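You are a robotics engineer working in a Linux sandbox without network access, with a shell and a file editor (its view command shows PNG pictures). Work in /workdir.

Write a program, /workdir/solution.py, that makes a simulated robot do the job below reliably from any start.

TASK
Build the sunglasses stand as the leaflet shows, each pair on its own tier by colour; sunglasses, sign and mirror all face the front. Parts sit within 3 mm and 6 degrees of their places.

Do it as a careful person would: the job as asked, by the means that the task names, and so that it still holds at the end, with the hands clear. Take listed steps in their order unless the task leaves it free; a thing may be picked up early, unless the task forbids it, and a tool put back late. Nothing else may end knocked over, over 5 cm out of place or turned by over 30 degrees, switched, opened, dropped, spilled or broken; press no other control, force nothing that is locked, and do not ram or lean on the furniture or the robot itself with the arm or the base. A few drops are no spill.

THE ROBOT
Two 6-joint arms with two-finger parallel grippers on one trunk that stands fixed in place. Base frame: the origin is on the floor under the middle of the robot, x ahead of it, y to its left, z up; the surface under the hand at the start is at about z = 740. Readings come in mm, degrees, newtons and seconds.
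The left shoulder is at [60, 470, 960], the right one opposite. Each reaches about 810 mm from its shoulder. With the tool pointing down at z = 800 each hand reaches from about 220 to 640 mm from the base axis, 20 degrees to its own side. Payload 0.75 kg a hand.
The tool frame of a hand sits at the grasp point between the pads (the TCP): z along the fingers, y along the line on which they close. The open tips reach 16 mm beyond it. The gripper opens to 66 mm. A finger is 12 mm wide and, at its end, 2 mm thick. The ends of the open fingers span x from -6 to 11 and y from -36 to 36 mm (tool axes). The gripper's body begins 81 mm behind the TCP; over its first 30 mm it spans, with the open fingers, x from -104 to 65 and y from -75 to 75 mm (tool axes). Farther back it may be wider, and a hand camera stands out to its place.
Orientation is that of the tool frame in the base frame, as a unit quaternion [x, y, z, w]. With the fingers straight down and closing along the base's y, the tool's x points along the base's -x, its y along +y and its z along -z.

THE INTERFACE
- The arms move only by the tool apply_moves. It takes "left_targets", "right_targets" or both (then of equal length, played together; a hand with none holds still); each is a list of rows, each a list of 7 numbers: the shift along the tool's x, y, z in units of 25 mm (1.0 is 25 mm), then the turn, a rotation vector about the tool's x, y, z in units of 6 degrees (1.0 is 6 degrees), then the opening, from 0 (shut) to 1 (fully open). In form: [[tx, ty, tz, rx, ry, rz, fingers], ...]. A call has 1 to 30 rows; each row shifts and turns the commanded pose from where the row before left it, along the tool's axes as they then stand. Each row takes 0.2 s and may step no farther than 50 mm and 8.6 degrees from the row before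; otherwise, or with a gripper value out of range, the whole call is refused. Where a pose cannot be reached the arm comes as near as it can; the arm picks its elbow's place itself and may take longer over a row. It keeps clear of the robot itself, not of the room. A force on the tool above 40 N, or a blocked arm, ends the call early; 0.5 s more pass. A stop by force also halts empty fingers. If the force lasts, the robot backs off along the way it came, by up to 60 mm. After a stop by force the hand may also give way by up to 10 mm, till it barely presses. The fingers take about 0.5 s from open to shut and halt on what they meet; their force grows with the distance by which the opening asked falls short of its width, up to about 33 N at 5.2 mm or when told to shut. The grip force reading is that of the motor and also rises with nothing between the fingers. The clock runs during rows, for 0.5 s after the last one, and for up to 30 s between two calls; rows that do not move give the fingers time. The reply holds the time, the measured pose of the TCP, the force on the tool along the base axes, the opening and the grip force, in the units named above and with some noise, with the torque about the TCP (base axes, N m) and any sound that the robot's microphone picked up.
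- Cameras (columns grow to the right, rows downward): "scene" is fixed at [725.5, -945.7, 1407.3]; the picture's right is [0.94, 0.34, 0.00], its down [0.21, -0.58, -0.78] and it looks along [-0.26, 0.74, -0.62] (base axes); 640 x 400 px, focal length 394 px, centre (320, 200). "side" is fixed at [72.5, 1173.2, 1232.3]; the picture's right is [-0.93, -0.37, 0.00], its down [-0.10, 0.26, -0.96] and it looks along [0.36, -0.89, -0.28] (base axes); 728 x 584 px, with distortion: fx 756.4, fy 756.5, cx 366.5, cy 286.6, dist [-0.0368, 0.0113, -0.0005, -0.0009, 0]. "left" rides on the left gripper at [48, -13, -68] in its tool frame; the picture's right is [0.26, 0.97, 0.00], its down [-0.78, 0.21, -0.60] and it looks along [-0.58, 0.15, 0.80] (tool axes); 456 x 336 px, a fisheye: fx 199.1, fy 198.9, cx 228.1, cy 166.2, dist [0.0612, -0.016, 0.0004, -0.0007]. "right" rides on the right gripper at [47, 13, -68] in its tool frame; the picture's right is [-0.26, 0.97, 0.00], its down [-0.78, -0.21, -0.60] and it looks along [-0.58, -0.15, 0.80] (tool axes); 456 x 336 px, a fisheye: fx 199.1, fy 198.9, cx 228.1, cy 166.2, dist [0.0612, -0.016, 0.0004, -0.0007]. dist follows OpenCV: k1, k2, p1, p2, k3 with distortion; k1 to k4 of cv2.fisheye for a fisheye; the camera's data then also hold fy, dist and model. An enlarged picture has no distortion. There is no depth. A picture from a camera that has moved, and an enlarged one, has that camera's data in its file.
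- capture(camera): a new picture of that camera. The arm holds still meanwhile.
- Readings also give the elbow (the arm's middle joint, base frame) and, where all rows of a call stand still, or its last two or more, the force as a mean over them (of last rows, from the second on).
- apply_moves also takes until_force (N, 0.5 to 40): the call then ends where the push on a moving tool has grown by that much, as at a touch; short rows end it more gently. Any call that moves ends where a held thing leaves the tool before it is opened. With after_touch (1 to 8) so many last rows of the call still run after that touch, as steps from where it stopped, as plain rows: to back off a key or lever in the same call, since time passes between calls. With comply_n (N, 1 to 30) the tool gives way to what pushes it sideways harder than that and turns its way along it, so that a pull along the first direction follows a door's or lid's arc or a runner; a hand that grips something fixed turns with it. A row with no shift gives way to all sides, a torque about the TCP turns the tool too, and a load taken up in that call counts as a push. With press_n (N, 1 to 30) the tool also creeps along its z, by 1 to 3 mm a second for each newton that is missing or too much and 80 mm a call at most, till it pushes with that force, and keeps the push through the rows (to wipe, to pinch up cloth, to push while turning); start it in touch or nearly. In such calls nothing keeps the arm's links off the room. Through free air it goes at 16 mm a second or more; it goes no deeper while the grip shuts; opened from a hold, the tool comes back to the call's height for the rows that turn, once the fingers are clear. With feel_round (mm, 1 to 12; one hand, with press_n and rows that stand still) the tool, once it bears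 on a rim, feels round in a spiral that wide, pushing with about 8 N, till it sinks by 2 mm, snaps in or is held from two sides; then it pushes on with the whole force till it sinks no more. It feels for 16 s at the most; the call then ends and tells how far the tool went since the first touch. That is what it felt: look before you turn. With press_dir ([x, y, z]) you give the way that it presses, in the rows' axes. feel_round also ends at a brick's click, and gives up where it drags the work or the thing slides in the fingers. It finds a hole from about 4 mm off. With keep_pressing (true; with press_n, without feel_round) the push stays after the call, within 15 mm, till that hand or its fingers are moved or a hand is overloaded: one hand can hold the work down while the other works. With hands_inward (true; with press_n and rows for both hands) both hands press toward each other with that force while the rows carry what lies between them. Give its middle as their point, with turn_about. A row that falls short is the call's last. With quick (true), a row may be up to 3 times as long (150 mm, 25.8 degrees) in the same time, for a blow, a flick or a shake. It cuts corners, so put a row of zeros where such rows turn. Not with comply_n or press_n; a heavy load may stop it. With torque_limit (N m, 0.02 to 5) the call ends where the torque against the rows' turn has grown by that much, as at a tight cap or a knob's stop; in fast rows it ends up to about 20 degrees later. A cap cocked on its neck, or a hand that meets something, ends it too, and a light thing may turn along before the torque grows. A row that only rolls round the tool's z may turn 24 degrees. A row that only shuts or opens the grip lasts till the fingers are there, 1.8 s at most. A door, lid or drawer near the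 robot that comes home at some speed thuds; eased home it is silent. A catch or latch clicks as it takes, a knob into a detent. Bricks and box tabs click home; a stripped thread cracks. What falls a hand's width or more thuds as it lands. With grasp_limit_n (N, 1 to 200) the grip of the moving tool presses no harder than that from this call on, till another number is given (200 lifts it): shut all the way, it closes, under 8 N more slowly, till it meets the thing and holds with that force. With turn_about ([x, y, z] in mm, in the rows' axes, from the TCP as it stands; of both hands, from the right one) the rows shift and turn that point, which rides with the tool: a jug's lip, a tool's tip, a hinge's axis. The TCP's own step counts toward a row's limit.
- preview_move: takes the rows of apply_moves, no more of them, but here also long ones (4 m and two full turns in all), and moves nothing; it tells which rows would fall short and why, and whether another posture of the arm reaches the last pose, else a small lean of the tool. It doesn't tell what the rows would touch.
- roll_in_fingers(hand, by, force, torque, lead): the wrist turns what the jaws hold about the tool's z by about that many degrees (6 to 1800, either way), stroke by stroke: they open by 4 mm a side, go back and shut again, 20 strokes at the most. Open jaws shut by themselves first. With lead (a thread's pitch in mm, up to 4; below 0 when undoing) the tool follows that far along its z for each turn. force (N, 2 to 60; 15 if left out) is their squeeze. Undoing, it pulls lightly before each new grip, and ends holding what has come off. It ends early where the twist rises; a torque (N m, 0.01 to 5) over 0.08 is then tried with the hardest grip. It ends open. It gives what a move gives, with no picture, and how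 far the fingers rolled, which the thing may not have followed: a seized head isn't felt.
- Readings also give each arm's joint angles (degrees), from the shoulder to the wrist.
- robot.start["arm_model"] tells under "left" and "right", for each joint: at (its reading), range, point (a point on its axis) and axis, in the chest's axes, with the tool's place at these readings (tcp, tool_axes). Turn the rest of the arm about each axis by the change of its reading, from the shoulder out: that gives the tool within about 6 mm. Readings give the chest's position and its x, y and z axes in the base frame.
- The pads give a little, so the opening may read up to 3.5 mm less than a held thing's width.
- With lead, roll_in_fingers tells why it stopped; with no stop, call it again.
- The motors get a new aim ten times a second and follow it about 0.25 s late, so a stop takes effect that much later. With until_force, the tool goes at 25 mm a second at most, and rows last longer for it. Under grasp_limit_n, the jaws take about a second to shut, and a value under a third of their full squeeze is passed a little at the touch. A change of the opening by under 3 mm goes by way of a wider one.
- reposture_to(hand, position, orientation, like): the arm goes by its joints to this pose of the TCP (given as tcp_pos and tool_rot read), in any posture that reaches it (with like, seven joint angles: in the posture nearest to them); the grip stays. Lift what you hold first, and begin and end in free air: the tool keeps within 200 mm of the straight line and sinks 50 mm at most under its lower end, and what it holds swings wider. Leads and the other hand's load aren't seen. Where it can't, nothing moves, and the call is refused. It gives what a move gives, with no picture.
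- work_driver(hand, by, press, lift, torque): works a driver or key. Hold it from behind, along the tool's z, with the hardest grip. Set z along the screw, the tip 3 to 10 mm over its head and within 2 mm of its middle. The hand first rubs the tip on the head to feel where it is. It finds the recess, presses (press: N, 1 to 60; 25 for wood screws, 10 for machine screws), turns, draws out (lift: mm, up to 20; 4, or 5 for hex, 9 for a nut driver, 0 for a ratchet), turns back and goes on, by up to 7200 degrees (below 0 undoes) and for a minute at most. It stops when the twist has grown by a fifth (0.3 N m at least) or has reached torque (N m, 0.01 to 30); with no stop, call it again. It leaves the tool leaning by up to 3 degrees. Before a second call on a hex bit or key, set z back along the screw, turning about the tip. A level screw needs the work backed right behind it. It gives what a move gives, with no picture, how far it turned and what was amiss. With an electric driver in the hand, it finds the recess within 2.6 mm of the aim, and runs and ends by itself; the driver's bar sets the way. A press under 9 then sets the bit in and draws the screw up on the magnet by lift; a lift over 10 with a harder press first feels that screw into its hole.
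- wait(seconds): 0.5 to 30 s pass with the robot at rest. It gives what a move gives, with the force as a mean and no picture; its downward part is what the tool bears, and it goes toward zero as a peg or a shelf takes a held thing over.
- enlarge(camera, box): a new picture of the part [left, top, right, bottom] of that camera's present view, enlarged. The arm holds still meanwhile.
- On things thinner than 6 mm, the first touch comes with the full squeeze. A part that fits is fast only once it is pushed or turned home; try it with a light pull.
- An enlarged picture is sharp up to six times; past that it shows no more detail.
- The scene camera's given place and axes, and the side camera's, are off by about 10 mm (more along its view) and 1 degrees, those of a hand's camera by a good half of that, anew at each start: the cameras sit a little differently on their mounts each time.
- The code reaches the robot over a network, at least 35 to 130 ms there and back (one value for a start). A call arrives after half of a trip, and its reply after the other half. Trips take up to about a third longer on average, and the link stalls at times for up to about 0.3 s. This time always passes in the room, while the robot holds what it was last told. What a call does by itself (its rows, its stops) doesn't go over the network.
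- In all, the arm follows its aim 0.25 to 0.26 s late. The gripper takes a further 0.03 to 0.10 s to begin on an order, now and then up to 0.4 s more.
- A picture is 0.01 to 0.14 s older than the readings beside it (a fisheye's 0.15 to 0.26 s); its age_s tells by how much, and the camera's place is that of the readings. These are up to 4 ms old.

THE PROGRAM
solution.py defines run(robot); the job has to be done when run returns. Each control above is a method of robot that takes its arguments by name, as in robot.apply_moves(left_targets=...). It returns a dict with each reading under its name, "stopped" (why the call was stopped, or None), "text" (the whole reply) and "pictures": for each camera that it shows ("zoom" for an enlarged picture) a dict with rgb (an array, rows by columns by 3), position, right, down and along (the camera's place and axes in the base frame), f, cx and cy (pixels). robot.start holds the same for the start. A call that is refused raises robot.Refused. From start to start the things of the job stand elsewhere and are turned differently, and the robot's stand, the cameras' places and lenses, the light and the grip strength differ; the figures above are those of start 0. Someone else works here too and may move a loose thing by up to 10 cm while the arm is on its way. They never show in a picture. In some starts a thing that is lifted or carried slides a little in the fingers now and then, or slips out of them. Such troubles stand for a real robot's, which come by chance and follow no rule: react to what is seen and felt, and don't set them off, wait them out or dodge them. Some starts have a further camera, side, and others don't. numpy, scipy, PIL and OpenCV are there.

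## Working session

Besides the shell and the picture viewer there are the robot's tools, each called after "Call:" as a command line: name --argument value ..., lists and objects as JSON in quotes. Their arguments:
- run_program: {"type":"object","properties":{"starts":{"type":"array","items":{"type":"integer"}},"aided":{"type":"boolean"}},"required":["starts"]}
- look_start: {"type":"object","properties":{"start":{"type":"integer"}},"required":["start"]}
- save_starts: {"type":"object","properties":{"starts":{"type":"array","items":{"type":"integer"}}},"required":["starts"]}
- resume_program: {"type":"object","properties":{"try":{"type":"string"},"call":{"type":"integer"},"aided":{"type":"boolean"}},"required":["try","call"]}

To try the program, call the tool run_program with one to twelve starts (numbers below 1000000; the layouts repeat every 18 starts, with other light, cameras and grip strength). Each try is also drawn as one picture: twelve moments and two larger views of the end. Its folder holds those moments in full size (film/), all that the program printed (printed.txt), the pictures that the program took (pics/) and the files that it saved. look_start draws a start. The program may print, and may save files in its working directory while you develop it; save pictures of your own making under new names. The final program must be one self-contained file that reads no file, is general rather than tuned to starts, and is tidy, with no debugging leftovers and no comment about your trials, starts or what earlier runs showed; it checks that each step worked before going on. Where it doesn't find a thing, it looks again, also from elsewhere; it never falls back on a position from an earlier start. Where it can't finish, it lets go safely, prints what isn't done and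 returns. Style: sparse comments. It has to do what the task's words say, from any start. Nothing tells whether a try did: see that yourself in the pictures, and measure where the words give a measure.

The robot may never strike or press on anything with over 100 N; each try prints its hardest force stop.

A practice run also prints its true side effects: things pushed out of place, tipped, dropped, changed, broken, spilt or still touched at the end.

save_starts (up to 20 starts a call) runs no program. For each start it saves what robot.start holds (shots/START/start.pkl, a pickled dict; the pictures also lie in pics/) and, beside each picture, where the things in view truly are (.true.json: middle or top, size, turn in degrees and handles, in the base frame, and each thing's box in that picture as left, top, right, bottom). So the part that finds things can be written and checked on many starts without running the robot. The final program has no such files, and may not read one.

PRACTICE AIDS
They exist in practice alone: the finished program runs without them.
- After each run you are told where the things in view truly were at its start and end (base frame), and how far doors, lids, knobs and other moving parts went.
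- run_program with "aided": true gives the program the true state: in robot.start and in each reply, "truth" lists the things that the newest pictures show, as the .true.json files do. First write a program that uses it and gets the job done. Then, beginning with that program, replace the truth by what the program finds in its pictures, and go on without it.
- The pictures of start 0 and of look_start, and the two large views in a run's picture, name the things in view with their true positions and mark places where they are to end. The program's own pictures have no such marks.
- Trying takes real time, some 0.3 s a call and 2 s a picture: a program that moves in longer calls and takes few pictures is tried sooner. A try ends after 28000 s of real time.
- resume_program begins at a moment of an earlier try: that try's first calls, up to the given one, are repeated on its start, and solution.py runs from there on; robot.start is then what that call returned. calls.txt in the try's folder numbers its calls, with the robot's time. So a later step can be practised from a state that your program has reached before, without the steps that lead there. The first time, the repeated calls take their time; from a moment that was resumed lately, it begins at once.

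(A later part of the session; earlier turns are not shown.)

```bash
cd /workdir/src; cat d_vision.py e_arm.py
```

```text
from b_shape import *  #D

# ---------------------------------------------------------------- pictures

class Picture:
    """A picture with its lens and its maps of colour, balanced on the grey table."""

    def __init__(self, shot, white=None):
        self.rgb = shot["rgb"]
        self.size = np.array(self.rgb.shape[1::-1])
        self.f, self.c = np.array([shot["f"], shot.get("fy", shot["f"])]), np.array([shot["cx"], shot["cy"]]) - 0.5
        self.dist = shot["dist"] if shot.get("model") == "fisheye" else None
        smooth = cv2.GaussianBlur(self.rgb.astype(np.float32), (0, 0), 0.7)
        log = np.log(smooth + 12)
        light, a, b = log.mean(2), log[..., 0] - log[..., 1], log[..., 1] - log[..., 2]
        if white is None:
            grey = (np.hypot(a, b) < 0.2) & (light > 4.4) & (light < 5.5)
            white = [float(np.median(v[grey])) for v in (light, a, b)] if grey.any() else [5.0, 0.0, 0.0]
        self.white = white
        light, a, b = light - white[0], a - white[1], b - white[2]
        R, G, B = np.moveaxis(smooth * np.exp([-white[1], 0, white[2]]).astype(np.float32), 2, 0)
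        self.colour = np.dstack([(R + G + B) / 3, 2.0 * (R - G), 1.6 * (G - B)])
        warm = ramp(a + b, 0.13, 0.26) * ramp(b, 0.0, 0.08) * ramp(b - a, 0.65, 0.4)
        reddish, plain = a / (abs(b) + 0.02), ramp(np.hypot(a, b), 0.22, 0.12)
        paper = cv2.morphologyEx(light, cv2.MORPH_CLOSE, np.ones((7, 7)))
        ink = (ramp(paper - light, 0.15, 0.3) * ramp(paper, -0.3, -0.1) * plain).astype(np.float32)
        inked = cv2.blur(ink, (61, 61)) > 0.015
        page = cv2.morphologyEx(light, cv2.MORPH_CLOSE, np.ones((21, 21)))
        printed = inked * ramp(page - (np.percentile(page[inked], 80) if inked.any() else 0), -0.25, -0.12)
        walnut = warm * ramp(reddish, 0.7, 0.95)
        self.tints = np.array([
            warm * ramp(reddish, 1.05, 0.8),
            walnut,
            ramp(b - a, 0.35, 0.6) * ramp(b, 0.4, 0.6),
            ramp(a, -0.2, -0.45),
            ramp(a, 0.2, 0.35) * ramp(b, -0.05, -0.15) * ramp(a, 1.2, 0.9),
            ramp(a, 0.6, 0.9) * ramp(b, 0.25, 0.1),
            printed,
            1 - printed,
            plain * ramp(light, -0.1, -0.45),
            plain * ramp(light, -0.6, -0.2),
            1 - walnut,
            np.ones_like(a)], np.float32)
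        self.blind = np.zeros(a.shape, bool)

    def project(self, p):
        if self.dist is None:
            return p[..., :2] / np.maximum(p[..., 2:], 1.0) * self.f + self.c
        r = np.maximum(np.hypot(p[..., 0], p[..., 1]), 1e-9)
        t = np.arctan2(r, p[..., 2])
        return p[..., :2] * (t * np.polyval([*self.dist[::-1], 1], t * t) / r)[..., None] * self.f + self.c

    def rays(self, uv):
        return np.c_[(uv - self.c) / self.f, np.ones(len(uv))]

    def inside(self, uv, margin=3):
        return ((uv > margin) & (uv < self.size - 1 - margin)).all(-1)

    def shows(self, points, solids):
        uv = self.project(points)
        u, v = np.clip(np.rint(uv), 0, self.size - 1).astype(int).T
        return self.inside(uv) & (points[:, 2] > 15) & ~self.blind[v, u] & ~hidden(points, solids)

    def mask_dark(self, solids):
        """Marks as blind what is dark within the outline of these solids."""
        columns, rows = (np.linspace(0, n, 57) for n in self.size)
        zone = hidden(300 * self.rays(lattice(columns, rows)), solids).reshape(57, 57).T
        zone = cv2.resize(np.uint8(zone), tuple(self.size)) & (self.tints[BLACK] > 0.5)
        self.blind = cv2.dilate(cv2.morphologyEx(zone, cv2.MORPH_OPEN, np.ones((9, 9))), np.ones((7, 7))) > 0


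def sample(layer, uv):
    uv = uv.astype(np.float32)
    return cv2.remap(layer, uv[..., 0], uv[..., 1], cv2.INTER_LINEAR, borderMode=cv2.BORDER_REPLICATE)


def hidden(points, solids):
    """Which points are cut off from the eye by convex solids, all in the camera's frame."""
    if not len(points) or not len(solids):
        return np.zeros(len(points), bool)
    planes = np.swapaxes(solids, 0, 1).astype(np.float32)
    slope = planes[..., :3] @ points.T.astype(np.float32) + 1e-12
    meet = planes[..., 3:] / slope
    return (np.where(slope < 0, meet, 0).max(0).clip(0) < np.where(slope > 0, meet, 1).min(0).clip(max=0.996)).any(0)


def outline(shape, eye):
    """Where a shape's edges show from the eye: points, their outer sides, which are contours, which show at all."""
    E = shape.edges
    ray, n1, n2 = unit(eye - E[:, :3]), E[:, 6:9], E[:, 9:12]
    f1, f2 = (ray * n1).sum(1), (ray * n2).sum(1)
    contour = (f1 > 0) != (f2 > 0)
    side = unit(np.cross(E[:, 3:6], ray))
    side *= np.where((side * (n1 + n2)).sum(1) < 0, -1, 1)[:, None]
    points = E[:, :3] + E[:, 12:13] * np.where(contour[:, None], side, (n1 + n2) * 0.707)
    crease = (np.minimum(f1, f2) > 0.08) & (E[:, 12] < 1.4)
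    grazing = (E[:, 14] < 0) & (f1 < 0.25)
    return points, side, contour, ((contour & (abs(E[:, 14]) > 0.5)) | crease) & ~grazing


class Trace:
    """Edge evidence across the visible edges of a shape at the pose T in the camera's frame."""

    def __init__(self, pic, shape, T, screens, reach, most=500):
        points, side, contour, shows = outline(shape, inv(T)[:3, 3])
        cam = app(T, points)
        uv = pic.project(cam)
        rows = np.flatnonzero(shows & pic.inside(uv) & (cam[:, 2] > 15))
        stride = max(1, len(rows) // (2 * most))
        rows = rows[::stride]
        rows = rows[pic.shows(cam[rows], np.concatenate([moved(shape.core, T), screens]))]
        self.share = stride * len(rows) / max(1, shows.sum())
        flow = np.stack([pic.project(cam[rows] + 0.1 * axis) - uv[rows] for axis in T[:3, :3].T], 2) * 10
        along = (flow @ shape.edges[rows, 3:6, None])[..., 0]
        keep = np.flatnonzero(norm(along, axis=1) > 0.25 * pic.f[0] / norm(cam[rows], axis=1))
        keep = keep[np.linspace(0, len(keep) - 1, min(most, len(keep))).astype(int)]
        rows, flow, along = rows[keep], flow[keep], unit(along[keep])
        self.n, self.uv, self.contour = len(rows), uv[rows], contour[rows]
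        self.rows = rows  #D
        if not self.n:
            return
        tint, weight = shape.edges[rows, 13].astype(int), shape.edges[rows, 14]
        normal = along[:, ::-1] * [1, -1]
        pull = (normal[:, None] @ flow)[:, 0]
        outward = np.where((pull * side[rows]).sum(1) < 0, -1, 1)[:, None]
        normal, pull = normal * outward, pull * outward
        self.normal = normal  #D
        self.slope = np.c_[pull, np.radians(np.cross(points[rows], pull))]
        self.weight = abs(weight) * np.where(self.contour | (weight < 0), 1, 0.5)
        self.swell = (self.contour & (weight > 0.5)) * np.hypot(0.08 * norm(pull, axis=1), 0.25)

        steps = np.arange(-reach - 3, reach + 4)
        grid = self.uv[:, None] + steps[:, None] * normal[:, None]
        a, b, c = (sample(pic.colour, grid + k * along[:, None]) for k in (-1.5, 0, 1.5))
        mean = (a + b + c) / 3
        step = norm(mean[:, 4:-2] - mean[:, 2:-4], axis=2)
        contrast = np.maximum(step - 0.8 * norm(a - c, axis=2)[:, 3:-3], 0) / (mean[:, 3:-3, 0] + 25)
        dye = np.zeros(grid.shape[:2], np.float32)
        for k in np.unique(tint):
            dye[tint == k] = sample(pic.tints[k], grid[tint == k])
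        inner, outer = np.maximum(dye[:, :-6], dye[:, 1:-5]), dye[:, 6:]
        rim = (self.contour & (weight > 0.5) & (tint != ANY))[:, None]
        suits = np.where(rim, inner * (1 - 0.45 * outer), np.maximum(inner, outer))
        strength = contrast / (contrast + 0.08) * (0.12 + 0.88 * suits) * pic.inside(grid[:, 3:-3], 1)
        peak = (step[:, 1:-1] >= step[:, :-2]) & (step[:, 1:-1] > step[:, 2:])
        curve = np.minimum(step[:, :-2] - 2 * step[:, 1:-1] + step[:, 2:], -1e-6)
        spot, value = peak * (steps[4:-4] + 0.5 * (step[:, :-2] - step[:, 2:]) / curve), peak * strength[:, 1:-1]
        best = np.argsort(-value, axis=1)[:, :5]
        self.spot, self.value = np.take_along_axis(spot, best, 1), np.take_along_axis(value, best, 1)

    def match(self, shift, sigma):
        """Each sample's distance to its likeliest edge, and its weight."""
        gap = self.spot - shift[:, None]
        w = self.value ** 2 * np.exp(-0.5 * (gap / sigma) ** 2)
        total = w.sum(1)
        return (w * gap).sum(1) / (total + 1e-9), self.weight * total / (total + 0.08)

    def score(self, shift):
        """The mean support of the edges, and that of the edges which fix the worst supported direction."""
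        support = (self.value * np.exp(-0.5 * (self.spot - shift[:, None]) ** 2)).max(1)
        weights = self.weight * (unit(self.slope[:, :3]) ** 4).T
        return support @ self.weight / self.weight.sum(), ((weights @ support + 2) / (weights.sum(1) + 4)).min()


def fill(pic, shape, T, screens):
    """How much of what should show of a shape has the right tint."""
    spots = shape.spots[(unit(inv(T)[:3, 3] - shape.spots[:, :3]) * shape.spots[:, 3:6]).sum(1) > 0.2]
    cam = app(T, spots[:, :3])
    shows = pic.shows(cam, np.concatenate([moved(shape.core, T), screens]))
    u, v = np.rint(pic.project(cam[shows])).astype(int).T
    return (pic.tints[spots[shows, 6].astype(int), v, u].sum() + 1.5) / (shows.sum() + 2)


class Fit:
    """A shape's pose fitted to a picture's edges, from the guess T with covariance cov in the shape's frame."""

    def __init__(self, pic, shape, T, cov, screens):
        self.good = self.score = self.weakest = self.fill = self.facing = self.n = self.share = self.strain = 0
        self.root = np.linalg.cholesky(cov)

        def trace(v, reach, most):
            return Trace(pic, shape, T @ nudge(self.root @ v), screens, reach, most)

        v = np.zeros(6)
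        first = trace(v, 2, 60)
        self.expected = first.share
        if first.n < 8:
            return
        reach = int(np.clip(2.5 * np.percentile(norm(first.slope @ self.root, axis=1), 75), 5, 70))
        ranked = []
        for start in [v] + (self.starts(trace(v, reach, 220), reach) if reach > 6 else []):
            tr = trace(start, 10, 220)
            if tr.n >= 8:
                end, (score, weakest) = self.settle(tr, start, (4, 3, 2, 2, 1.5, 1, 1) if reach > 6 else (2.5, 2, 1.5, 1, 1))
                ranked.append(((0.75 * score + 0.25 * weakest) * min(1, tr.n / 30) - 0.004 * end @ end, end))
        v = max(ranked, key=lambda r: r[0])[1] if ranked else v
        for sigmas in ((2, 1.5, 1, 1), (1, 0.8, 0.8, 0.8)):
            tr = trace(v, 6, 500)
            if tr.n < 8:
                return
            v, scores = self.settle(tr, v, sigmas)
        self.T, self.n, self.share, self.strain = T @ nudge(self.root @ v), tr.n, tr.share, norm(v)
        self.score, self.weakest, self.fill = *scores, fill(pic, shape, self.T, screens)
        self.facing = self.fill - fill(pic, shape, self.T @ HALF_TURN, screens)
        needed = max(0.38 if reach > 20 else 0.3, 0.08 * self.strain)
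        self.good = self.score > needed and self.weakest > 0.15 and self.fill > 0.3 and self.n > 25
        self.trace = tr  #D

    def starts(self, tr, reach):
        slope, blur, grid = tr.slope @ self.root, max(1.5, reach / 12), np.arange(-reach, reach + 1)
        table = (tr.value[:, None] * np.exp(-0.5 * ((tr.spot[:, None] - grid[:, None]) / blur) ** 2)).max(2)
        table = np.pad(table * tr.weight[:, None], ((0, 0), (1, 1))).astype(np.float32)
        cloud = RNG.normal(size=(1500, 6)) * RNG.uniform(0.3, 1.3, (1500, 1))
        for jitter in (0.3, 0.12, 0):
            index = np.clip(np.rint(cloud @ slope.T).astype(int) + reach + 1, 0, 2 * reach + 2)
            cloud = cloud[np.argsort(0.004 * tr.n * (cloud ** 2).sum(1) - table[np.arange(tr.n), index].sum(1))]
            if jitter:
                cloud = np.repeat(cloud[:100], 15, 0)
                cloud += jitter * RNG.normal(size=cloud.shape) * (np.arange(1500) % 15 > 0)[:, None]
        starts = []
        for v in cloud[:300]:
            if len(starts) < 4 and all(norm(slope @ (v - s)) > 1.5 * blur * np.sqrt(tr.n) for s in starts):
                starts.append(v)
        return starts

    def settle(self, tr, v, sigmas):
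        """Least squares on the matched edges; a seventh unknown takes up that outlines look a little fat or thin."""
        slope, v, d = np.c_[tr.slope @ self.root, tr.swell], np.r_[v, 0], np.zeros(7)
        for sigma in sigmas:
            gap, w = tr.match(slope @ d, sigma)
            weighted = slope.T * w * 0.2 / sigma ** 2
            d = d + np.linalg.solve(weighted @ slope + np.eye(7), weighted @ gap - v - d)
        gap, w = tr.match(slope @ d, sigmas[-1])
        w = w * 0.2 / sigmas[-1] ** 2
        shared = (tr.slope.T * w) @ tr.swell
        share = shared / (w @ tr.swell ** 2 + 1)
        self.info = (tr.slope.T * w) @ tr.slope - np.outer(share, shared)
        self.pull = (tr.slope.T * w) @ gap - share * ((w * tr.swell) @ gap - d[6])
        return (v + d)[:6], tr.score(slope @ d)
from d_vision import *  #D
import dbg  #D

# ---------------------------------------------------------------- arms

JOINTS = [0, 1, 3, 4, 5, 6]
OFFSET, FLEX, BASE, LOCAL, MOUNT = slice(0, 6), slice(6, 12), slice(12, 18), slice(18, 24), slice(24, 30)
CALIBRATION = 30
LOCAL_DOUBT = np.array([1.0, 1.0, 1.0, 0.17, 0.17, 0.17])
FRICTION, DRAG = np.array([0.12, 0.15, 0.3, 0.1, 0.15, 0.12]), np.array([0, 0.085, 0, 0, 0, 0])
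GIVE = np.array([0.16, 0.16, 0.145, 0.5, 0.5, 0.5])
OPEN, PINCH = 66.0, np.array([3.3, 0, 12])


def camera_pose(shot):
    axes = np.array([shot["right"], shot["down"], shot["along"]]).T
    return pose(shot["position"], Rotation.from_matrix(axes).as_matrix())


def fingers(width, top=-14.0, grow=0.8):
    """The two tapering fingers in the tool's frame."""
    shape, solids = Shape(), []
    for side in (-1, 1):
        tip = np.array([[-1.65, 0, 16], [8.35, 0, 16], [8.35, 1.67, 16], [-1.65, 1.67, 16]])
        root = np.array([[-12.2, 2.9, -14], [14.3, 2.9, -14], [14.3, 14.9, -14], [-12.2, 14.9, -14]])
        tip, root = ((ring + Y * width / 2) * [1, side, 1] for ring in (tip, tip + (root - tip) * (16 - top) / 30))
        normals = side * unit(np.cross(root - tip, np.roll(tip, -1, 0) - tip))
        for i in range(4):
            shape.line(tip[i], root[i], normals[i - 1], normals[i], 0, BLACK, gap=0.7)
            shape.line(tip[i], tip[(i + 1) % 4], normals[i], Z, 0, BLACK, gap=0.7)
        solids.append(np.r_[np.c_[normals, (normals * tip).sum(1)], [[0, 0, 1, 16], [0, 0, -1, -top]]])
    shape.edges, shape.spots, shape.centre = np.array(shape.edges), np.zeros((0, 7)), np.zeros(3)
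    shape.core, shape.screen = np.array(solids) - [0, 0, 0, 0.2], np.array(solids) + [0, 0, 0, grow]
    return shape


class Arm:
    """One arm: its kinematics, as read and as calibrated, and its moves."""

    def __init__(self, robot, name):
        self.robot, self.name, self.side = robot, name, 1 if name == "left" else -1
        model = robot.start["arm_model"][name]
        points, at = np.array(model["point"]), model["at"]
        upper = (points[3] - points[1]) @ spin(2, heading(points[5] - points[1])) @ spin(1, at[1])
        self.shoulder, self.limits = points[1] + robot.start["chest position"], np.array(model["range"])[JOINTS]
        self.limits[1, 1] += 1.5  # the stretched arm sags past its command
        self.crook = np.degrees(np.arctan2(upper[0], upper[2]))
        self.lengths = norm(upper), norm(points[5] - points[3]), norm(model["tcp"] - points[5])
        self.cal, self.held, self.opening = np.zeros(CALIBRATION), None, OPEN
        self.read(robot.start)
        self.strain, self.bias = np.zeros(6), np.zeros(6)
        self.command, self.adrift = self.aim(self.q, 0), True
        self.lens = robot.start["pictures"][name]
        self.mount = inv(self.fk(self.q)) @ camera_pose(self.lens)
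        self.white = Picture(self.lens).white

    def chain(self, q):
        """The tool's pose, and each joint's place and axis."""
        q = np.moveaxis(np.asarray(q, float), -1, 0)
        waist = spin(2, q[0])
        elbow = self.shoulder + self.lengths[0] * (waist @ spin(1, q[1] + self.crook))[..., 2]
        fore = waist @ spin(1, q[1] + q[2] - 90) @ spin(0, q[3])
        wrist = elbow + self.lengths[1] * fore[..., 0]
        R = fore @ spin(1, q[4] + 90) @ spin(2, q[5])
        shoulder = np.broadcast_to(self.shoulder, elbow.shape)
        axes = waist[..., 2], waist[..., 1], waist[..., 1], fore[..., 0], fore[..., 1], R[..., 2]
        places = shoulder, shoulder, elbow, wrist, wrist, wrist
        return pose(wrist + self.lengths[2] * R[..., 2], R), np.stack(places, -2), np.stack(axes, -2)

    def fk(self, q):
        return self.chain(q)[0]

    def ik(self, T):
        a, b, c = self.lengths
        wrist = T[..., :3, 3] - c * T[..., :3, 2] - self.shoulder
        far = norm(wrist, axis=-1)
        rise = np.degrees(np.arccos(wrist[..., 2] / far))
        lean, bend = (np.degrees(np.arccos(np.clip(v, -1, 1))) for v in (
            (a * a + far * far - b * b) / (2 * a * far), (far * far - a * a - b * b) / (2 * a * b)))
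        q = [heading(wrist), rise - lean - self.crook, bend + self.crook]
        R = np.swapaxes(spin(2, q[0]) @ spin(1, q[1] + q[2] - 90), -1, -2) @ T[..., :3, :3]
        wrist_angles = np.degrees([np.arctan2(R[..., 1, 2], -R[..., 2, 2]), np.arccos(np.clip(R[..., 0, 2], -1, 1)),
                                   np.arctan2(R[..., 0, 1], -R[..., 0, 0])])
        return np.stack([*q, *wrist_angles], -1)

    def weight(self, q):
        """The torque of the arm's own weight on each joint, in N m."""
        T, places, axes = self.chain(q)
        elbow, wrist, tcp = places[..., 2, :], places[..., 3, :], T[..., :3, 3]
        loads = ((7.8, 0.3 * self.shoulder + 0.7 * elbow, 1), (3.1, 0.65 * elbow + 0.35 * wrist, 2),
                 (4.0, 0.2 * elbow + 0.8 * wrist, 3), (7.6, 0.6 * wrist + 0.4 * tcp, 4))
        return sum((np.cross(centre[..., None, :] - places, -load * Z) * axes).sum(-1) * (np.arange(6) <= joint)
                   for load, centre, joint in loads) / 1000

    def error(self, q):
        return self.cal[OFFSET] + self.cal[FLEX] * self.weight(q)

    def footing(self):
        return pose(self.shoulder) @ nudge(self.cal[BASE]) @ pose(-self.shoulder)

    def tool(self, q=None):
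        """Where the tool truly is when the joints read q."""
        q = self.q if q is None else q
        return self.footing() @ self.fk(q + self.error(q)) @ nudge(self.cal[LOCAL])

    def joints(self, T):
        """What the joints read when the tool truly is at T."""
        q = self.ik(inv(self.footing()) @ T @ inv(nudge(self.cal[LOCAL])))
        return q - self.error(q - self.cal[OFFSET])

    def eye(self):
        return self.mount @ nudge(self.cal[MOUNT])

    def camera(self):
        return self.tool() @ self.eye()

    def sensitivity(self):
        """How the camera moves in the base frame with each number of the calibration."""
        T, places, axes = self.chain(self.q + self.error(self.q))
        turns = np.r_[np.radians(np.cross(places, axes)).T, axes.T]
        return np.c_[turns, turns * self.weight(self.q), adjoint(pose(self.shoulder)), adjoint(T),
                     adjoint(T @ self.mount)]

    def ease(self, q):
        """How far, in degrees, a posture is from the joints' ends, a stretched elbow and a straight wrist."""
        end = np.minimum(q - self.limits[:, 0], self.limits[:, 1] - q).min(-1)
        awkward = np.minimum(q - [-100, -90, self.crook + 18, -125, 14, -180], [100, 90, 168, 125, 180, 180] - q).min(-1)
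        return np.minimum(awkward, np.minimum(end - 1, 4 * (end - 3)))

    def read(self, reply):
        R = Rotation.from_quat(reply[self.name + "_tool_rot"]).as_matrix()
        self.q = self.ik(pose(reply[self.name + "_tcp_pos"], R))
        self.width, self.force = reply[self.name + "_grip_width"], np.array(reply[self.name + "_force"])

    def play(self, commands, rest=1, **options):
        """Sends the command through these joint angles, each at its pace; tells why it was stopped, if it was."""
        rows, here, q = [], self.fk(self.command), self.command
        for goal, pace in commands:
            way = self.fk(np.linspace(q, goal, 9))
            steps = inv(way[:-1]) @ way[1:]
            size = 8 * max(norm(steps[:, :3, 3], axis=1).max() / 44, norm(rotvec(steps), axis=1).max() / 7.6)
            for T in self.fk(np.linspace(q, goal, int(size / pace) + 2)[1:]):
                rows.append([*(twist(inv(here) @ T) / [25, 25, 25, 6, 6, 6]), self.opening / OPEN])
                here = T
            q = goal
        rows += [[0, 0, 0, 0, 0, 0, self.opening / OPEN]] * rest
        for i in range(0, len(rows), 30):
            targets = {self.name + "_targets": np.array(rows[i:i + 30]).tolist()}
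            reply = self.robot.apply_moves(**targets, **options)
            self.read(reply)
            if reply["stopped"] or "short by" in reply["text"]:
                dbg.log("STOP", reply["stopped"], [s for s in reply["text"].split("\n") if "short" in s])  #D
                self.command, self.adrift = self.aim(self.q, 0), True
                return reply["stopped"] or "a row fell short"
        self.command = q
        return None

    def anchor(self):
        """Rows only shift the command, so it is set outright whenever it is not known."""
        T, self.adrift = self.fk(self.command), False
        readings = self.command * [-self.side, 1, 1, -self.side, 1, -self.side]
        try:
            self.read(self.robot.reposture_to(hand=self.name, position=T[:3, 3].tolist(),
                                              orientation=Rotation.from_matrix(T[:3, :3]).as_quat().tolist(),
                                              like=np.insert(readings, 2, 0).tolist()))
        except self.robot.Refused:
            self.adrift = True

    def aim(self, q, strain):
        """The command that brings the readings to q, against each joint's sag and friction."""
        load = self.weight(q)
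        return q + self.bias - GIVE * load + (FRICTION + DRAG * abs(load)) * strain

    def move(self, path, pace=1.0, push=None):
        """Moves the readings through these postures; with push, in touch, it ends bearing down with so many newtons."""
        commands, q, strain = [], self.q, self.strain
        start, sent = self.q, self.command  #D
        for goal in path:
            wanted = np.where(abs(goal - q) > 0.06, np.sign(goal - q), strain)
            if (wanted != strain)[1:3].any() and (pace < 1 or not commands):
                commands.append((self.aim(q, np.where(wanted == strain, wanted, 0.7 * wanted)), max(pace, 0.5)))
            commands.append((self.aim(goal, wanted), pace))
            before, q, strain = q, goal, wanted
        if push:
            T, places, axes = self.chain(q)
            torque = (np.cross(T[:3, 3] - places, -push * Z) * axes).sum(1) / 1000
            commands.append((self.aim(q, strain) + GIVE * torque, pace))
        stopped = self.play(commands)
        went = self.q - before
        self.strain = np.where(abs(went) > 0.25, np.sign(went), strain)
        if push is None and not stopped:
            self.bias += (0.7 if self.adrift else 0.25) * (self.command - self.aim(self.q, self.strain))
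        dbg.moved(self, start, sent, path)  #D
        return stopped

    def relax(self):
        self.strain = np.zeros(6)
        self.play([(self.aim(self.q, 0), 0.5)])

    def jaws(self, opening, **options):
        self.opening = opening
        return self.play([], rest=2, **options)

    def zoom(self, points, margin=0.04):
        """An enlarged picture that shows these points of the base frame."""
        cam = app(inv(self.camera()), points)
        xy = np.clip(cam[:, :2] / np.maximum(cam[:, 2:], 1), [-1.3, -1.05], [1.3, 1.0])
        low, high = xy.min(0) - margin, xy.max(0) + margin
        rim = lattice(*np.linspace(low, high, 5).T)
        lens = self.lens
        K = np.array([[lens["f"], 0, lens["cx"]], [0, lens["fy"], lens["cy"]], [0, 0, 1]])
        uv = cv2.fisheye.distortPoints(rim[None], K, np.array(lens["dist"]))[0].reshape(5, 5, 2)
        box = [uv[0, :, 0].max(), uv[:, 0, 1].max(), uv[-1, :, 0].min(), uv[:, -1, 1].min()]
        return self.enlarge(box)

    def enlarge(self, box):
        size = np.array(self.lens["rgb"].shape[1::-1])
        low = np.clip(box[:2], 0, size - 60)
        box = np.r_[low, np.clip(box[2:], low + 60, size)]
        shot = self.robot.enlarge(camera=self.name, box=[int(v) for v in box])["pictures"]["zoom"]
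        self.q = self.ik(camera_pose(shot) @ inv(self.mount))
        dbg.SHOT[0] += 1  #D
        pic = Picture(shot, self.white)
        pic.mask_dark(moved(fingers(self.width, -60, 3).screen, inv(self.eye())))
        return pic
```

```bash
cd /workdir/src; cat f_world.py g_plan.py
```

```text
from c_parts import *  #D
from e_arm import *  #D

# ---------------------------------------------------------------- what is known of the arms and the parts

CALIBRATION_DOUBT = np.r_[[2.5, 2, 2, 3, 2, 3], [0, 0.15, 0.3, 0.5, 0.8, 0], [3, 3, 3, 0.3, 0.3, 0.3], LOCAL_DOUBT,
                          [4, 4, 9, 0.6, 0.6, 0.6]]
PROPPED = np.array([0, 0, 7, 5, 5, 0])
MODEL_DOUBT = np.array([0.15, 0.15, 0.2, 0.2, 0.2, 0.15])


def on_table(shift, turn):
    return np.array([shift, shift, 0.2, 0.1, 0.1, turn])


class Part:
    """A thing and its pose: in the base frame, or in the tool's frame while a hand holds it."""

    def __init__(self, kind, shape, T, span):
        self.kind, self.shape, self.T, self.span = kind, shape, T, span
        self.hand, self.built, self.score, self.unseen = None, False, 0.0, 0
        self.parent = self.place = self.shuns = None

    def where(self):
        return self.hand.tool() @ self.T if self.hand else self.T


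class World:
    """One Kalman filter over both arms' calibration and the poses of all parts."""

    def __init__(self, arms):
        self.arms, self.parts, self.cov = arms, [], np.zeros((0, 0))
        for arm in arms:
            arm.span, arm.seen_from = self.extend(CALIBRATION), arm.q
            self.cov[arm.span, arm.span] = np.diag(CALIBRATION_DOUBT ** 2)

    def extend(self, n):
        self.cov = np.pad(self.cov, (0, n))
        return slice(len(self.cov) - n, len(self.cov))

    def add(self, kind, T, doubt):
        part = Part(kind, SHAPES[kind], T, self.extend(6))
        self.parts.append(part)
        self.put(part, T, doubt)
        return part

    def put(self, part, T, doubt, hand=None, link=None):
        """Sets a part's pose anew; link tells how it moves with the filter's other numbers."""
        part.T, part.hand = T, hand
        link = np.zeros((6, len(self.cov))) if link is None else link
        shared = link @ self.cov
        own = shared @ link.T
        self.cov[part.span], self.cov[:, part.span] = shared, shared.T
        self.cov[part.span, part.span] = own
        self.blur([part], doubt)

    def tie(self, part, parent, T, doubt):
        """Sets a part at the pose T in another's frame."""
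        link = np.zeros((6, len(self.cov)))
        link[:, parent.span] = adjoint(inv(T))
        self.put(part, parent.T @ T, doubt, None, link)

    def blur(self, parts, doubt):
        """Adds a shared doubt, given along the axes of the base or, for a held part, at the fingertips."""
        frame, root = pose(PINCH if parts[0].hand else parts[0].T[:3, 3]), np.zeros((len(self.cov), 6))
        for part in parts:
            root[part.span] = adjoint(inv(part.T) @ frame) * doubt
        self.cov += root @ root.T

    def age(self, arm, kept=1.0):
        """The part of an arm's error that the calibration lacks changes as the arm moves or bears a load."""
        way = norm((arm.q - arm.seen_from) * [1, 1, 1, 0.7, 0.7, 0.4])
        kept *= np.exp(-(way / 50) ** 2 - way / 400 - 0.001)
        rows = np.arange(arm.span.start, arm.span.stop)
        local = rows[LOCAL]
        self.cov[local] *= kept
        self.cov[:, local] *= kept
        self.cov[local, local] += (1 - kept ** 2) * LOCAL_DOUBT ** 2
        self.cov[rows, rows] += (1 - kept ** 2) * (0.01 * CALIBRATION_DOUBT) ** 2
        arm.cal[LOCAL] *= kept
        arm.seen_from = arm.q

    def predict(self, arm, part):
        """A part's pose in an arm's camera, and how that depends on the filter's numbers."""
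        link = np.zeros((6, len(self.cov)))
        if part.span:
            link[:, part.span] = np.eye(6)
        if part.hand is arm:
            T = inv(arm.eye()) @ part.T
            link[:, arm.span][:, MOUNT] = -adjoint(inv(T))
        else:
            T = inv(arm.camera()) @ part.T
            link[:, arm.span] = -adjoint(inv(part.T)) @ arm.sensitivity()
        return T, link

    def absorb(self, arm, part, fit):
        total = np.zeros(len(self.cov))
        for _ in range(2):
            T, link = self.predict(arm, part)
            sight = unit(inv(T)[:3, 3] - part.shape.centre)
            floor = np.diag(MODEL_DOUBT ** 2)
            floor[:3, :3] += np.outer(sight, sight) * (0.003 * norm(T[:3, 3])) ** 2
            floor *= max(1, fit.strain / 2.5) ** 4
            shared = self.cov @ link.T
            gain = shared @ np.linalg.inv(np.eye(6) + fit.info @ (link @ shared + floor))
            step = gain @ (fit.info @ (twist(inv(T) @ fit.T) + link @ total) + fit.pull) - total
            total += step
            for other in self.arms:
                other.cal += step[other.span]
            for other in self.parts:
                other.T = other.T @ nudge(step[other.span])
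        self.cov -= gain @ fit.info @ shared.T
        self.cov = (self.cov + self.cov.T) / 2
        part.score = fit.score

    def screens(self, arm, part):
        """The solids that may hide a part from an arm's camera, in that camera's frame."""
        view = inv(arm.camera())
        solids = [moved(fingers(other.width, -38 if other is arm else -60).screen, view @ other.tool()) for other in self.arms]
        target = app(view @ part.where(), part.shape.centre)
        for other in self.parts:
            T = view @ other.where()
            centre = app(T, other.shape.centre)
            along = np.clip(centre @ target / (target @ target), 0, 1)
            if other is not part and norm(centre - along * target) < other.shape.radius + along * part.shape.radius:
                solids.append(moved(other.shape.screen, T))
        return np.concatenate(solids)

    def fit(self, arm, pic, part, extra=0.0):
        T, link = self.predict(arm, part)
        cov = 2 * link @ self.cov @ link.T + np.diag((2 * MODEL_DOUBT) ** 2) + extra
        return Fit(pic, part.shape, T, cov, self.screens(arm, part))

    def locate_camera(self, arm, pic):
        """Finds how the camera sits on the hand, from a picture of the fingers."""
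        tips = Part("fingers", fingers(arm.width), np.eye(4), None)
        tips.hand, pic.blind[:] = arm, False
        T, link = self.predict(arm, tips)
        fit = Fit(pic, tips.shape, T, link @ self.cov @ link.T + np.diag(MODEL_DOUBT ** 2), tips.shape.core[:0])
        if fit.score > 0.4:
            self.absorb(arm, tips, fit)
        return fit.score > 0.4

    def silhouettes(self, arm, pic, parts):
        mask, view = np.zeros(pic.rgb.shape[:2], np.uint8), inv(arm.camera())
        hulls = [app(inv(arm.eye()), points) for points in np.split(fingers(arm.width, -45).edges[:, :3], 2)]
        for part in parts:
            hulls += list(app(view @ part.where(), part.shape.corners).reshape(-1, 8, 3))
        for points in hulls:
            if points[:, 2].min() > 1:
                cv2.fillConvexPoly(mask, cv2.convexHull(pic.project(points).clip(-9000, 9000).astype(np.int32)), 1)
        return cv2.dilate(mask, np.ones((5, 5), np.uint8)) > 0

    def proposals(self, arm, pic, shape, rest, known, allowed):
        """Poses on the table at which the shape's spots fall on unexplained patches of their own tint."""
        spots = shape.spots[shape.spots[:, 3:6] @ rest[2, :3] > -0.9]
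        spots = spots[RNG.permutation(len(spots))[:90]]
        points, normals, tints = app(rest, spots[:, :3]), spots[:, 3:6] @ rest[:3, :3].T, spots[:, 6].astype(int)
        key, camera, period = tints.min(), arm.camera(), shape.period if abs(rest[2, 2]) > 0.99 else 360
        masks = {t: cv2.morphologyEx(np.uint8(pic.tints[t] > 0.5), cv2.MORPH_OPEN, np.ones((2, 2))) for t in set(tints)}
        pixels = np.argwhere(masks[key] & ~known)[:, ::-1]
        if len(pixels) < 60:
            return []
        costs = np.full((ANY + 1, *(pic.size[::-1] + 2)), 0.45, np.float32)
        for tint, mask in masks.items():
            gap = cv2.distanceTransform(1 - mask, cv2.DIST_L2, 3) * (camera[2, 3] - TABLE) / pic.f[0]
            costs[tint, 1:-1, 1:-1] = np.where(known, 0.45, np.minimum(gap / 4, 1))

        def cost(cloud):
            T = inv(camera) @ pose(np.c_[cloud[:, :2], np.full(len(cloud), TABLE)], spin(2, cloud[:, 2]))
            uv = np.clip(np.rint(pic.project(app(T, points))) + 1, 0, pic.size + 1).astype(int)
            facing = (unit(inv(T)[:, None, :3, 3] - points) * normals).sum(2) > 0.1
            weight = np.where(facing, 1, 0.3 if shape.plain else 0.01)
            return (weight * costs[tints, uv[..., 1], uv[..., 0]]).sum(1) / weight.sum(1)

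        yaw, anchor = RNG.uniform(0, 360, 2000), RNG.choice(points[tints == key], 2000)
        rays = pic.rays(RNG.choice(pixels, 2000)) @ camera[:3, :3].T
        hits = camera[:3, 3] + rays * (TABLE + anchor[:, 2:] - camera[2, 3]) / np.minimum(rays[:, 2:], -0.05)
        cloud = np.c_[(hits - (spin(2, yaw) @ anchor[..., None])[..., 0])[:, :2], yaw]
        for keep, jitter in ((24, 8), (18, 5), (12, 3), (8, 1.5), (6, 0)):
            cloud = cloud[allowed(cloud[:, :2])]
            if not len(cloud):
                return []
            value, leaders = cost(cloud), []
            while len(leaders) < keep and value.min() < (0.7 if jitter else 0.3):
                leaders.append(cloud[value.argmin()])
                offset = cloud - leaders[-1]
                turn = (offset[:, 2] + period / 2) % period - period / 2
                value[(norm(offset[:, :2], axis=1) < 0.25 * shape.radius) & (abs(turn) < 25)] = 1
            cloud = np.repeat(np.reshape(leaders, (-1, 3)), 40 if jitter else 1, 0)
            spread = jitter * np.r_[[max(1, shape.radius / 90)] * 2, 1] * (np.arange(len(cloud)) % 40 > 0)[:, None]
            cloud = cloud + spread * RNG.normal(size=cloud.shape)
        return [flat(x, y, TABLE, yaw) @ rest for x, y, yaw in cloud]

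    def guess(self, arm, pic, kind, T, slack=0, known=None):
        """Fits a shape near a pose that was proposed from this same picture; slack lets it lie less flat."""
        part = Part(kind, SHAPES[kind], T, None)
        seen, link = self.predict(arm, part)
        root = adjoint(inv(T) @ pose(app(T, part.shape.centre))) * (on_table(60, 30) + slack)
        sight, up = unit(inv(seen)[:3, 3] - part.shape.centre), T[2, :3]
        info = np.linalg.inv(2 * link @ self.cov @ link.T + root @ root.T + np.diag(MODEL_DOUBT ** 2))
        across = (np.eye(3) - np.outer(sight, sight)) @ adjoint(pose(-part.shape.centre))[:3]
        info += across.T @ across / (2.5 + (part.shape.radius / 70) ** 2) ** 2
        info[3:, 3:] += np.outer(up, up) / 5 ** 2
        return Fit(pic, part.shape, seen, np.linalg.inv(info), self.screens(arm, known or part))

    def search(self, arm, pic, wanted, allowed, slack=0):
        """Adds the parts that this picture shows, of the wanted (kind, resting pose) pairs."""
        known, found = self.silhouettes(arm, pic, self.parts), []
        fits = [(self.guess(arm, pic, kind, T, slack), kind, rest) for kind, rest in wanted
                for T in self.proposals(arm, pic, SHAPES[kind], rest, known, allowed)]
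        self.tried = [(f, k, arm.camera() @ f.T) for f, k, _ in fits if f.n]  #D
        for fit, kind, rest in sorted(fits, key=lambda f: -(f[0].score + f[0].weakest / 2) * f[0].fill):
            if fit.score < 0.44 or fit.weakest < 0.3 or fit.fill < 0.5 or fit.n < 40 or not self.missing(kind):
                continue
            if kind in SLOTS and fit.facing < 0.15:
                continue
            uv = pic.project(app(fit.T, SHAPES[kind].spots[:, :3]))
            shows = pic.inside(uv, 0)
            if shows.mean() < 0.75 or known[tuple(uv[shows].astype(int).T[::-1])].mean() > 0.45:
                continue
            level = arm.camera() @ fit.T @ inv(rest)
            doubt = on_table(60, 30) + (0.5 * PROPPED if kind == "leaflet" else slack)
            part = self.add(kind, flat(*level[:2, 3], TABLE, heading(level[:3, 0])) @ rest, doubt)
            self.absorb(arm, part, fit)
            found.append(part)
            known = self.silhouettes(arm, pic, self.parts)
        return found

    def missing(self, kind):
        return COUNT[kind] - sum(part.kind == kind for part in self.parts)
from f_world import *  #D

# ---------------------------------------------------------------- room to move

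FINGER = np.array([[x, y, z, r] for z, y, r, xs in (
    (14.5, 1.2, 1.5, (0, 3.3, 6.7)), (9, 2.9, 2.8, (-1.5, 3, 7.5)), (1, 4.9, 4, (-3, 2.5, 7.5)),
    (-10, 7.8, 6, (-5.5, 1.5, 8)), (-24, 11, 9.5, (-8, 8)), (-42, 13, 13, (-11, 10)), (-62, 13, 15, (-13, 12)))
    for x in xs])
BODY = np.array([[x, y, -98, 18] for x in (-14, 14) for y in (-60, -30, 0, 30, 60)] + [
    [-80, -16, -130, 30], [-80, 16, -130, 30], [-48, 0, -135, 22], [38, 0, -100, 12], [0, 0, -140, 35], [0, 0, -190, 40]])
ROOM = np.array([[0, 0, 500, 120, 600, 500], [0, 0, 455, 165, 520, 455], [0, 0, TABLE - 500, 2000, 2000, 500]])


def spheres(opening, arm=None, load=None):
    """The hand, and the corners and edges of what it carries, as spheres in the tool's frame."""
    finger = FINGER + [0, opening / 2, 0, 0]
    balls = [finger, finger * [1, -1, 1, 1], BODY, [[*app(arm.mount, [0, 0, -9]), 17] if arm else [53, 0, -75, 22]]]
    if load:
        shape, T = load
        points = np.r_[shape.corners[:24], shape.edges[::max(1, len(shape.edges) // 70), :3]]
        balls.append(np.c_[app(T, points), np.zeros(len(points))])
    return np.vstack(balls)


def limb(arm, q, balls):
    """The hand's spheres and the forearm's in the base frame, for each posture: middles and radii."""
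    _, places, _ = arm.chain(q + arm.error(q))
    forearm = np.linspace(places[..., 3, :], places[..., 2, :], 5, axis=-2)
    return np.concatenate([app(arm.tool(q), balls[:, :3]), forearm], -2), np.r_[balls[:, 3], [38] * 5]


class Obstacles:
    def __init__(self, things, balls=(np.zeros((0, 3)), []), room=ROOM):
        """From (shape, pose) pairs and spheres."""
        self.frames = inv(np.concatenate([pose(balls[0]), *(T @ shape.frames for shape, T in things), pose(room[:, :3])]))
        self.halves = np.concatenate([0 * balls[0], *(shape.halves for shape, T in things), room[:, 3:]])
        self.radii = np.pad(balls[1], (0, len(self.halves) - len(balls[1])))

    def distance(self, points, radii=0.0, table=True):
        """The least gap to any box, for each row of points."""
        middle = points.reshape(-1, 3).mean(0)
        reach = norm(points - middle, axis=-1).max() + np.max(radii) + 50 + self.radii
        near = norm(np.maximum(abs(app(self.frames, middle[None])[:, 0]) - self.halves, 0), axis=1) < reach
        near[-1] &= table
        gap, flat_points = np.full(points.size // 3, 100.0), points.reshape(-1, 3).T.astype(np.float32)
        for rows in np.array_split(np.flatnonzero(near), 1 + near.sum() * len(gap) // 300000):
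            frames = self.frames[rows].astype(np.float32)
            out = abs(frames[:, :3, :3] @ flat_points + frames[:, :3, 3:]) - self.halves[rows, :, None].astype(np.float32)
            gaps = np.sqrt((np.maximum(out, 0) ** 2).sum(1)) + np.minimum(out.max(1), 0) - self.radii[rows, None]
            gap = np.minimum(gap, gaps.min(0, initial=100))
        return np.minimum((gap.reshape(points.shape[:-1]) - radii).min(-1), 50.0)

    def clearance(self, arm, q, balls, table=True):
        """The gap between the obstacles and the hand or forearm, for each posture."""
        return self.distance(*limb(arm, q, balls), table)


def reachable(arm, T):
    """The postures for these tool poses, and how much ease each has left (below 0: out of reach)."""
    q = arm.joints(T)
    apart = norm(T[..., :2, 3] - arm.shoulder[:2], axis=-1)
    return q, np.minimum(arm.ease(q), (apart - 190) / 3)


def route(arm, goal, obstacles, balls):
    """Joint waypoints to the goal that keep well clear of things, lifting or drawing back the hand as needed."""
    nodes = [arm.q, goal]
    for T in arm.tool(np.array(nodes)):
        inward = unit((arm.shoulder - T[:3, 3]) * [1, 1, 0])
        shifts = [up * Z + back * inward for up, back in ((45, 0), (110, 0), (100, 60), (190, 110), (20, 130))]
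        q, ease = reachable(arm, pose(shifts) @ T)
        nodes += list(q[ease > -4])
    nodes += [arm.home, np.r_[goal[0], arm.home[1:]], np.r_[arm.q[0], arm.home[1:]]]
    known = {}

    def length(i, j):
        return norm((nodes[i] - nodes[j]) * [1, 1, 1, 0.5, 0.5, 0.25]) + 6

    def risk(i, j):
        if (i, j) not in known:
            q = np.linspace(nodes[i], nodes[j], 3 + int(length(i, j) / 2.2))
            gap, tips = obstacles.clearance(arm, q, balls), arm.fk(q)[:, :3, 3]
            needed = np.minimum(22, np.min([g - 1 + 0.2 * norm(tips - p, axis=1) for g, p in ends], axis=0))
            known[i, j] = 12 * np.maximum(needed - gap, 0).max() + 1000 * (gap < np.minimum(needed - 2, 3)).any()
        return known[i, j]

    ends = list(zip(obstacles.clearance(arm, np.array(nodes[:2]), balls), arm.fk(np.array(nodes[:2]))[:, :3, 3]))
    paths = [(0, *via, 1) for n in range(3) for via in itertools.permutations(range(2, len(nodes)), n)]
    best, chosen = 1000, None
    for cost, path in sorted((sum(length(*leg) for leg in itertools.pairwise(path)), path) for path in paths):
        for leg in itertools.pairwise(path):
            cost += risk(*leg) if cost < best else 0
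        if cost < best:
            best, chosen = cost, path
    return chosen and [nodes[i] for i in chosen[1:]]


def pointing(yaw, tilt):
    """The tool's axes when it points down, leaning by tilt towards the heading yaw, with the camera trailing."""
    return spin(2, yaw) @ spin(1, -tilt) @ np.diag([-1.0, 1, -1])


def viewpoints(arm, target, distance, obstacles, balls, slope=0):
    """Postures from which the camera sees the target past the fingers, the steepest and easiest first."""
    turn, tilt, scale = lattice((0, -25, 25, -50, 50), (-10, 5, 20, 35, 50, 65), (1, 0.85, 1.2)).T
    R = pointing(heading(target - arm.shoulder) + turn, tilt)
    sight = unit([-0.24, 0.1 * arm.side, 1])
    T = pose(target - (R @ (arm.mount[:3, 3] + np.outer(distance * scale, sight))[..., None])[..., 0], R)
    q, ease = reachable(arm, T)
    cost = abs(tilt + 14 - slope) + 0.3 * abs(turn) + 100 * abs(scale - 1) + 3 * np.maximum(8 - ease, 0)
    for i in np.argsort(cost):
        if ease[i] > 0 and obstacles.clearance(arm, q[i:i + 1], balls)[0] > 25:
            yield cost[i], q[i]


# ---------------------------------------------------------------- grips

ROUGH = 30


def pair(x, y, z, axis, width, cost=ROUGH):
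    return [((x, y, z), axis, width, cost), ((-x, -y, z), axis, width, cost)]


def bar_pinches(high, end):
    return [((0, 0, high), Y, 24, 0), *pair(30, 0, high, Y, 24), *pair(end, 0, high, Y, 24, ROUGH + 10)]


def glasses_pinches(half):
    return [((0, 0, half + 8), Y, 6, 0), *pair(64, 0, half + 4, Y, 6),
            *(((x, y, half + 11), X, 3.2, ROUGH) for x in (-69.5, 69.5) for y in (30, 70))]


PINCHES = {  # where the pads meet the part, the axis along which they close, the width there, and a cost
    "plinth": [((0, 8, 30), X, 24, 0), ((0, 20, 50), X, 12, 25), ((0, 26, 62), Y, 22, 29),
               *(((0, 26, 60), spin(1, roll)[:, 0], 15, 40) for roll in (-18, 18))],
    "beam": [((0, 0, 7.5), X, 28, 0), ((0, 0, 19.5), Y, 48, 20), *pair(0, 42, 6.5, X, 28),
             *pair(8, 42, 6, Z, 12), *pair(-8, 42, 6, Z, 12), ((0, 0, 14), X, 28, ROUGH)],
    "temple bar": [*bar_pinches(7.5, 62), *pair(30, 0, 5, Z, 10), *pair(0, 7, 5, Z, 10),
                   *pair(79.5, 0, 17.6, X, 7, 150)],
    "grooved bar": [*bar_pinches(9, 50), *pair(30, 8, 7.5, Z, 15), *pair(-30, 8, 7.5, Z, 15), *pair(0, 8, 7.5, Z, 15)],
    "post": [((0, 0, 40), X, 24, 0), ((0, 0, 40), Y, 48, 6), ((0, 0, 74), X, 12, 20), ((0, 0, 74), Y, 22, 20),
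             ((0, 0, 15), X, 24, ROUGH), ((0, 0, 15), Y, 48, ROUGH)],
    "cap": [((0, 0, 40), Y, 37.7, 0), ((0, 0, 40), X, 51.7, 8), ((0, 0, 22), Y, 37.7, ROUGH), ((0, 0, 22), X, 51.7, ROUGH),
            *pair(10, 0, 26.7, Z, 53.5), *pair(0, 5, 26.7, Z, 53.5)],
    "sign": [((0, 0, 19), Y, 5, 0), *pair(31, 0, 17, Y, 5), ((0, 0, -2), Y, 5, ROUGH),
             *pair(26, 2.5, 9, Z, 38), *pair(-26, 2.5, 9, Z, 38)],
    "mirror": [((0, 0, 50), Y, 6.2, 0), *pair(36, 0, 46, Y, 6.2), *pair(38, 0, 22, Y, 6.2),
               *pair(0, 2.5, -6, X, 36), *pair(28, 2.5, 31, Z, 62), *pair(-28, 2.5, 31, Z, 62)],
    "yellow sunglasses": glasses_pinches(21.5), "teal sunglasses": glasses_pinches(21), "pink sunglasses": glasses_pinches(23)}


SKEWS = {"temple bar": {24: (20, 35, 44)}, "grooved bar": {24: (20, 35, 44)}, "beam": {28: (20, 35)},
         "post": {12: (20, 35), 24: (20,)}, "cap": {37.7: (20,)}}  # by the width between the pads


class Grips:
    """All the ways to hold one kind of part: tool poses in its frame, leaning about the line between the pads.
    A part far out may be met askew: the shutting fingers then turn it."""

    def __init__(self, kind):
        rows = []
        for (point, axis, width, cost), side, tilt in itertools.product(PINCHES[kind], (1, -1), range(-180, 180, 9)):
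            down = Y if axis is Z else unit(axis[2] * axis - Z)
            skews = SKEWS.get(kind, {}).get(width, ()) * (26 < abs(tilt) < 55)
            grip = pose(point, np.c_[np.cross(side * axis, down), side * axis, down] @ spin(1, tilt)) @ pose(-PINCH)
            for skew in (0, *skews, *np.negative(skews)):
                rows.append((about(point, skew) @ grip, grip, width, min(width + 14 + 0.75 * abs(skew), OPEN), skew,
                             cost + 1.5 * abs(skew)))
        columns = [np.array(column) for column in zip(*rows)]
        poses, openings = columns[0], columns[3]
        own, hands = Obstacles([(SHAPES[kind], np.eye(4))], room=ROOM[:0]), np.array([spheres(o) for o in openings])
        free = own.distance(app(poses @ pose(np.outer([0, -15, -35], Z))[:, None], hands[..., :3]), hands[..., 3]).min(0) > 1
        self.poses, self.squared, self.widths, self.openings, self.skews, self.costs = (c[free] for c in columns)
        self.firm = (self.costs < ROUGH) & (self.skews == 0)
        lowest = (app(self.squared, hands[free, :, :3])[..., 2] - hands[free, :, 3]).min(1)
        self.upright = (self.squared[:, 2, 2] < -0.55) & (lowest > 0.5) & (kind not in SLOTS)
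        points, bodies = (app(self.poses, p[None]) for p in (PINCH, -120 * Z))
        crossed = abs(self.poses[:, :3, 1] @ self.poses[:, :3, 1].T) < 0.5
        self.shareable = (crossed | (norm(points - points[:, 0], axis=2) > 20)) & (norm(bodies - bodies[:, 0], axis=2) > 195)


def access(arm, T, openings, obstacles, rise, margin=0, away=raised):
    """What it costs the open hand to go to each of these poses, as a rule from above (infinite where it cannot)."""
    cost, rows = np.full(len(T), np.inf), np.flatnonzero((T[:, 2, 2] < 0.2) & (abs(T[:, 2, 1]) < 0.5))
    q, ease = reachable(arm, away(T[rows], np.array([0, 0.25, 0.6, 1])[:, None] * rise))
    ease, tilt = ease.min(0), np.degrees(np.arctan2(T[rows, 2, 0], -T[rows, 2, 2]))
    usable = (ease > margin) & (abs(q[0] - q[-1]).max(1) < 50)
    for opening in set(openings[rows[usable]]):
        some, balls = usable & (openings[rows] == opening), spheres(opening, arm)
        height = (app(T[rows[some]], balls[:, :3])[..., 2] - balls[:, 3] * np.where(balls[:, 3] > 5, 1.25, 1)).min(1)
        some[some] = height > TABLE + 0.5 + margin / 2
        if some.any():
            gap = obstacles.clearance(arm, q[:, some], balls, False).min(0)
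            cost[rows[some]] = np.where(gap > 2 + margin / 2, 2.5 * np.maximum(12 - gap, 0), np.inf)
    cost[rows] += 1.5 * np.maximum(12 - ease, 0) + 8 * np.clip(4 - ease, 0, 4) + 0.12 * abs(tilt) + 0.1 * abs(tilt - 20)
    return cost
```

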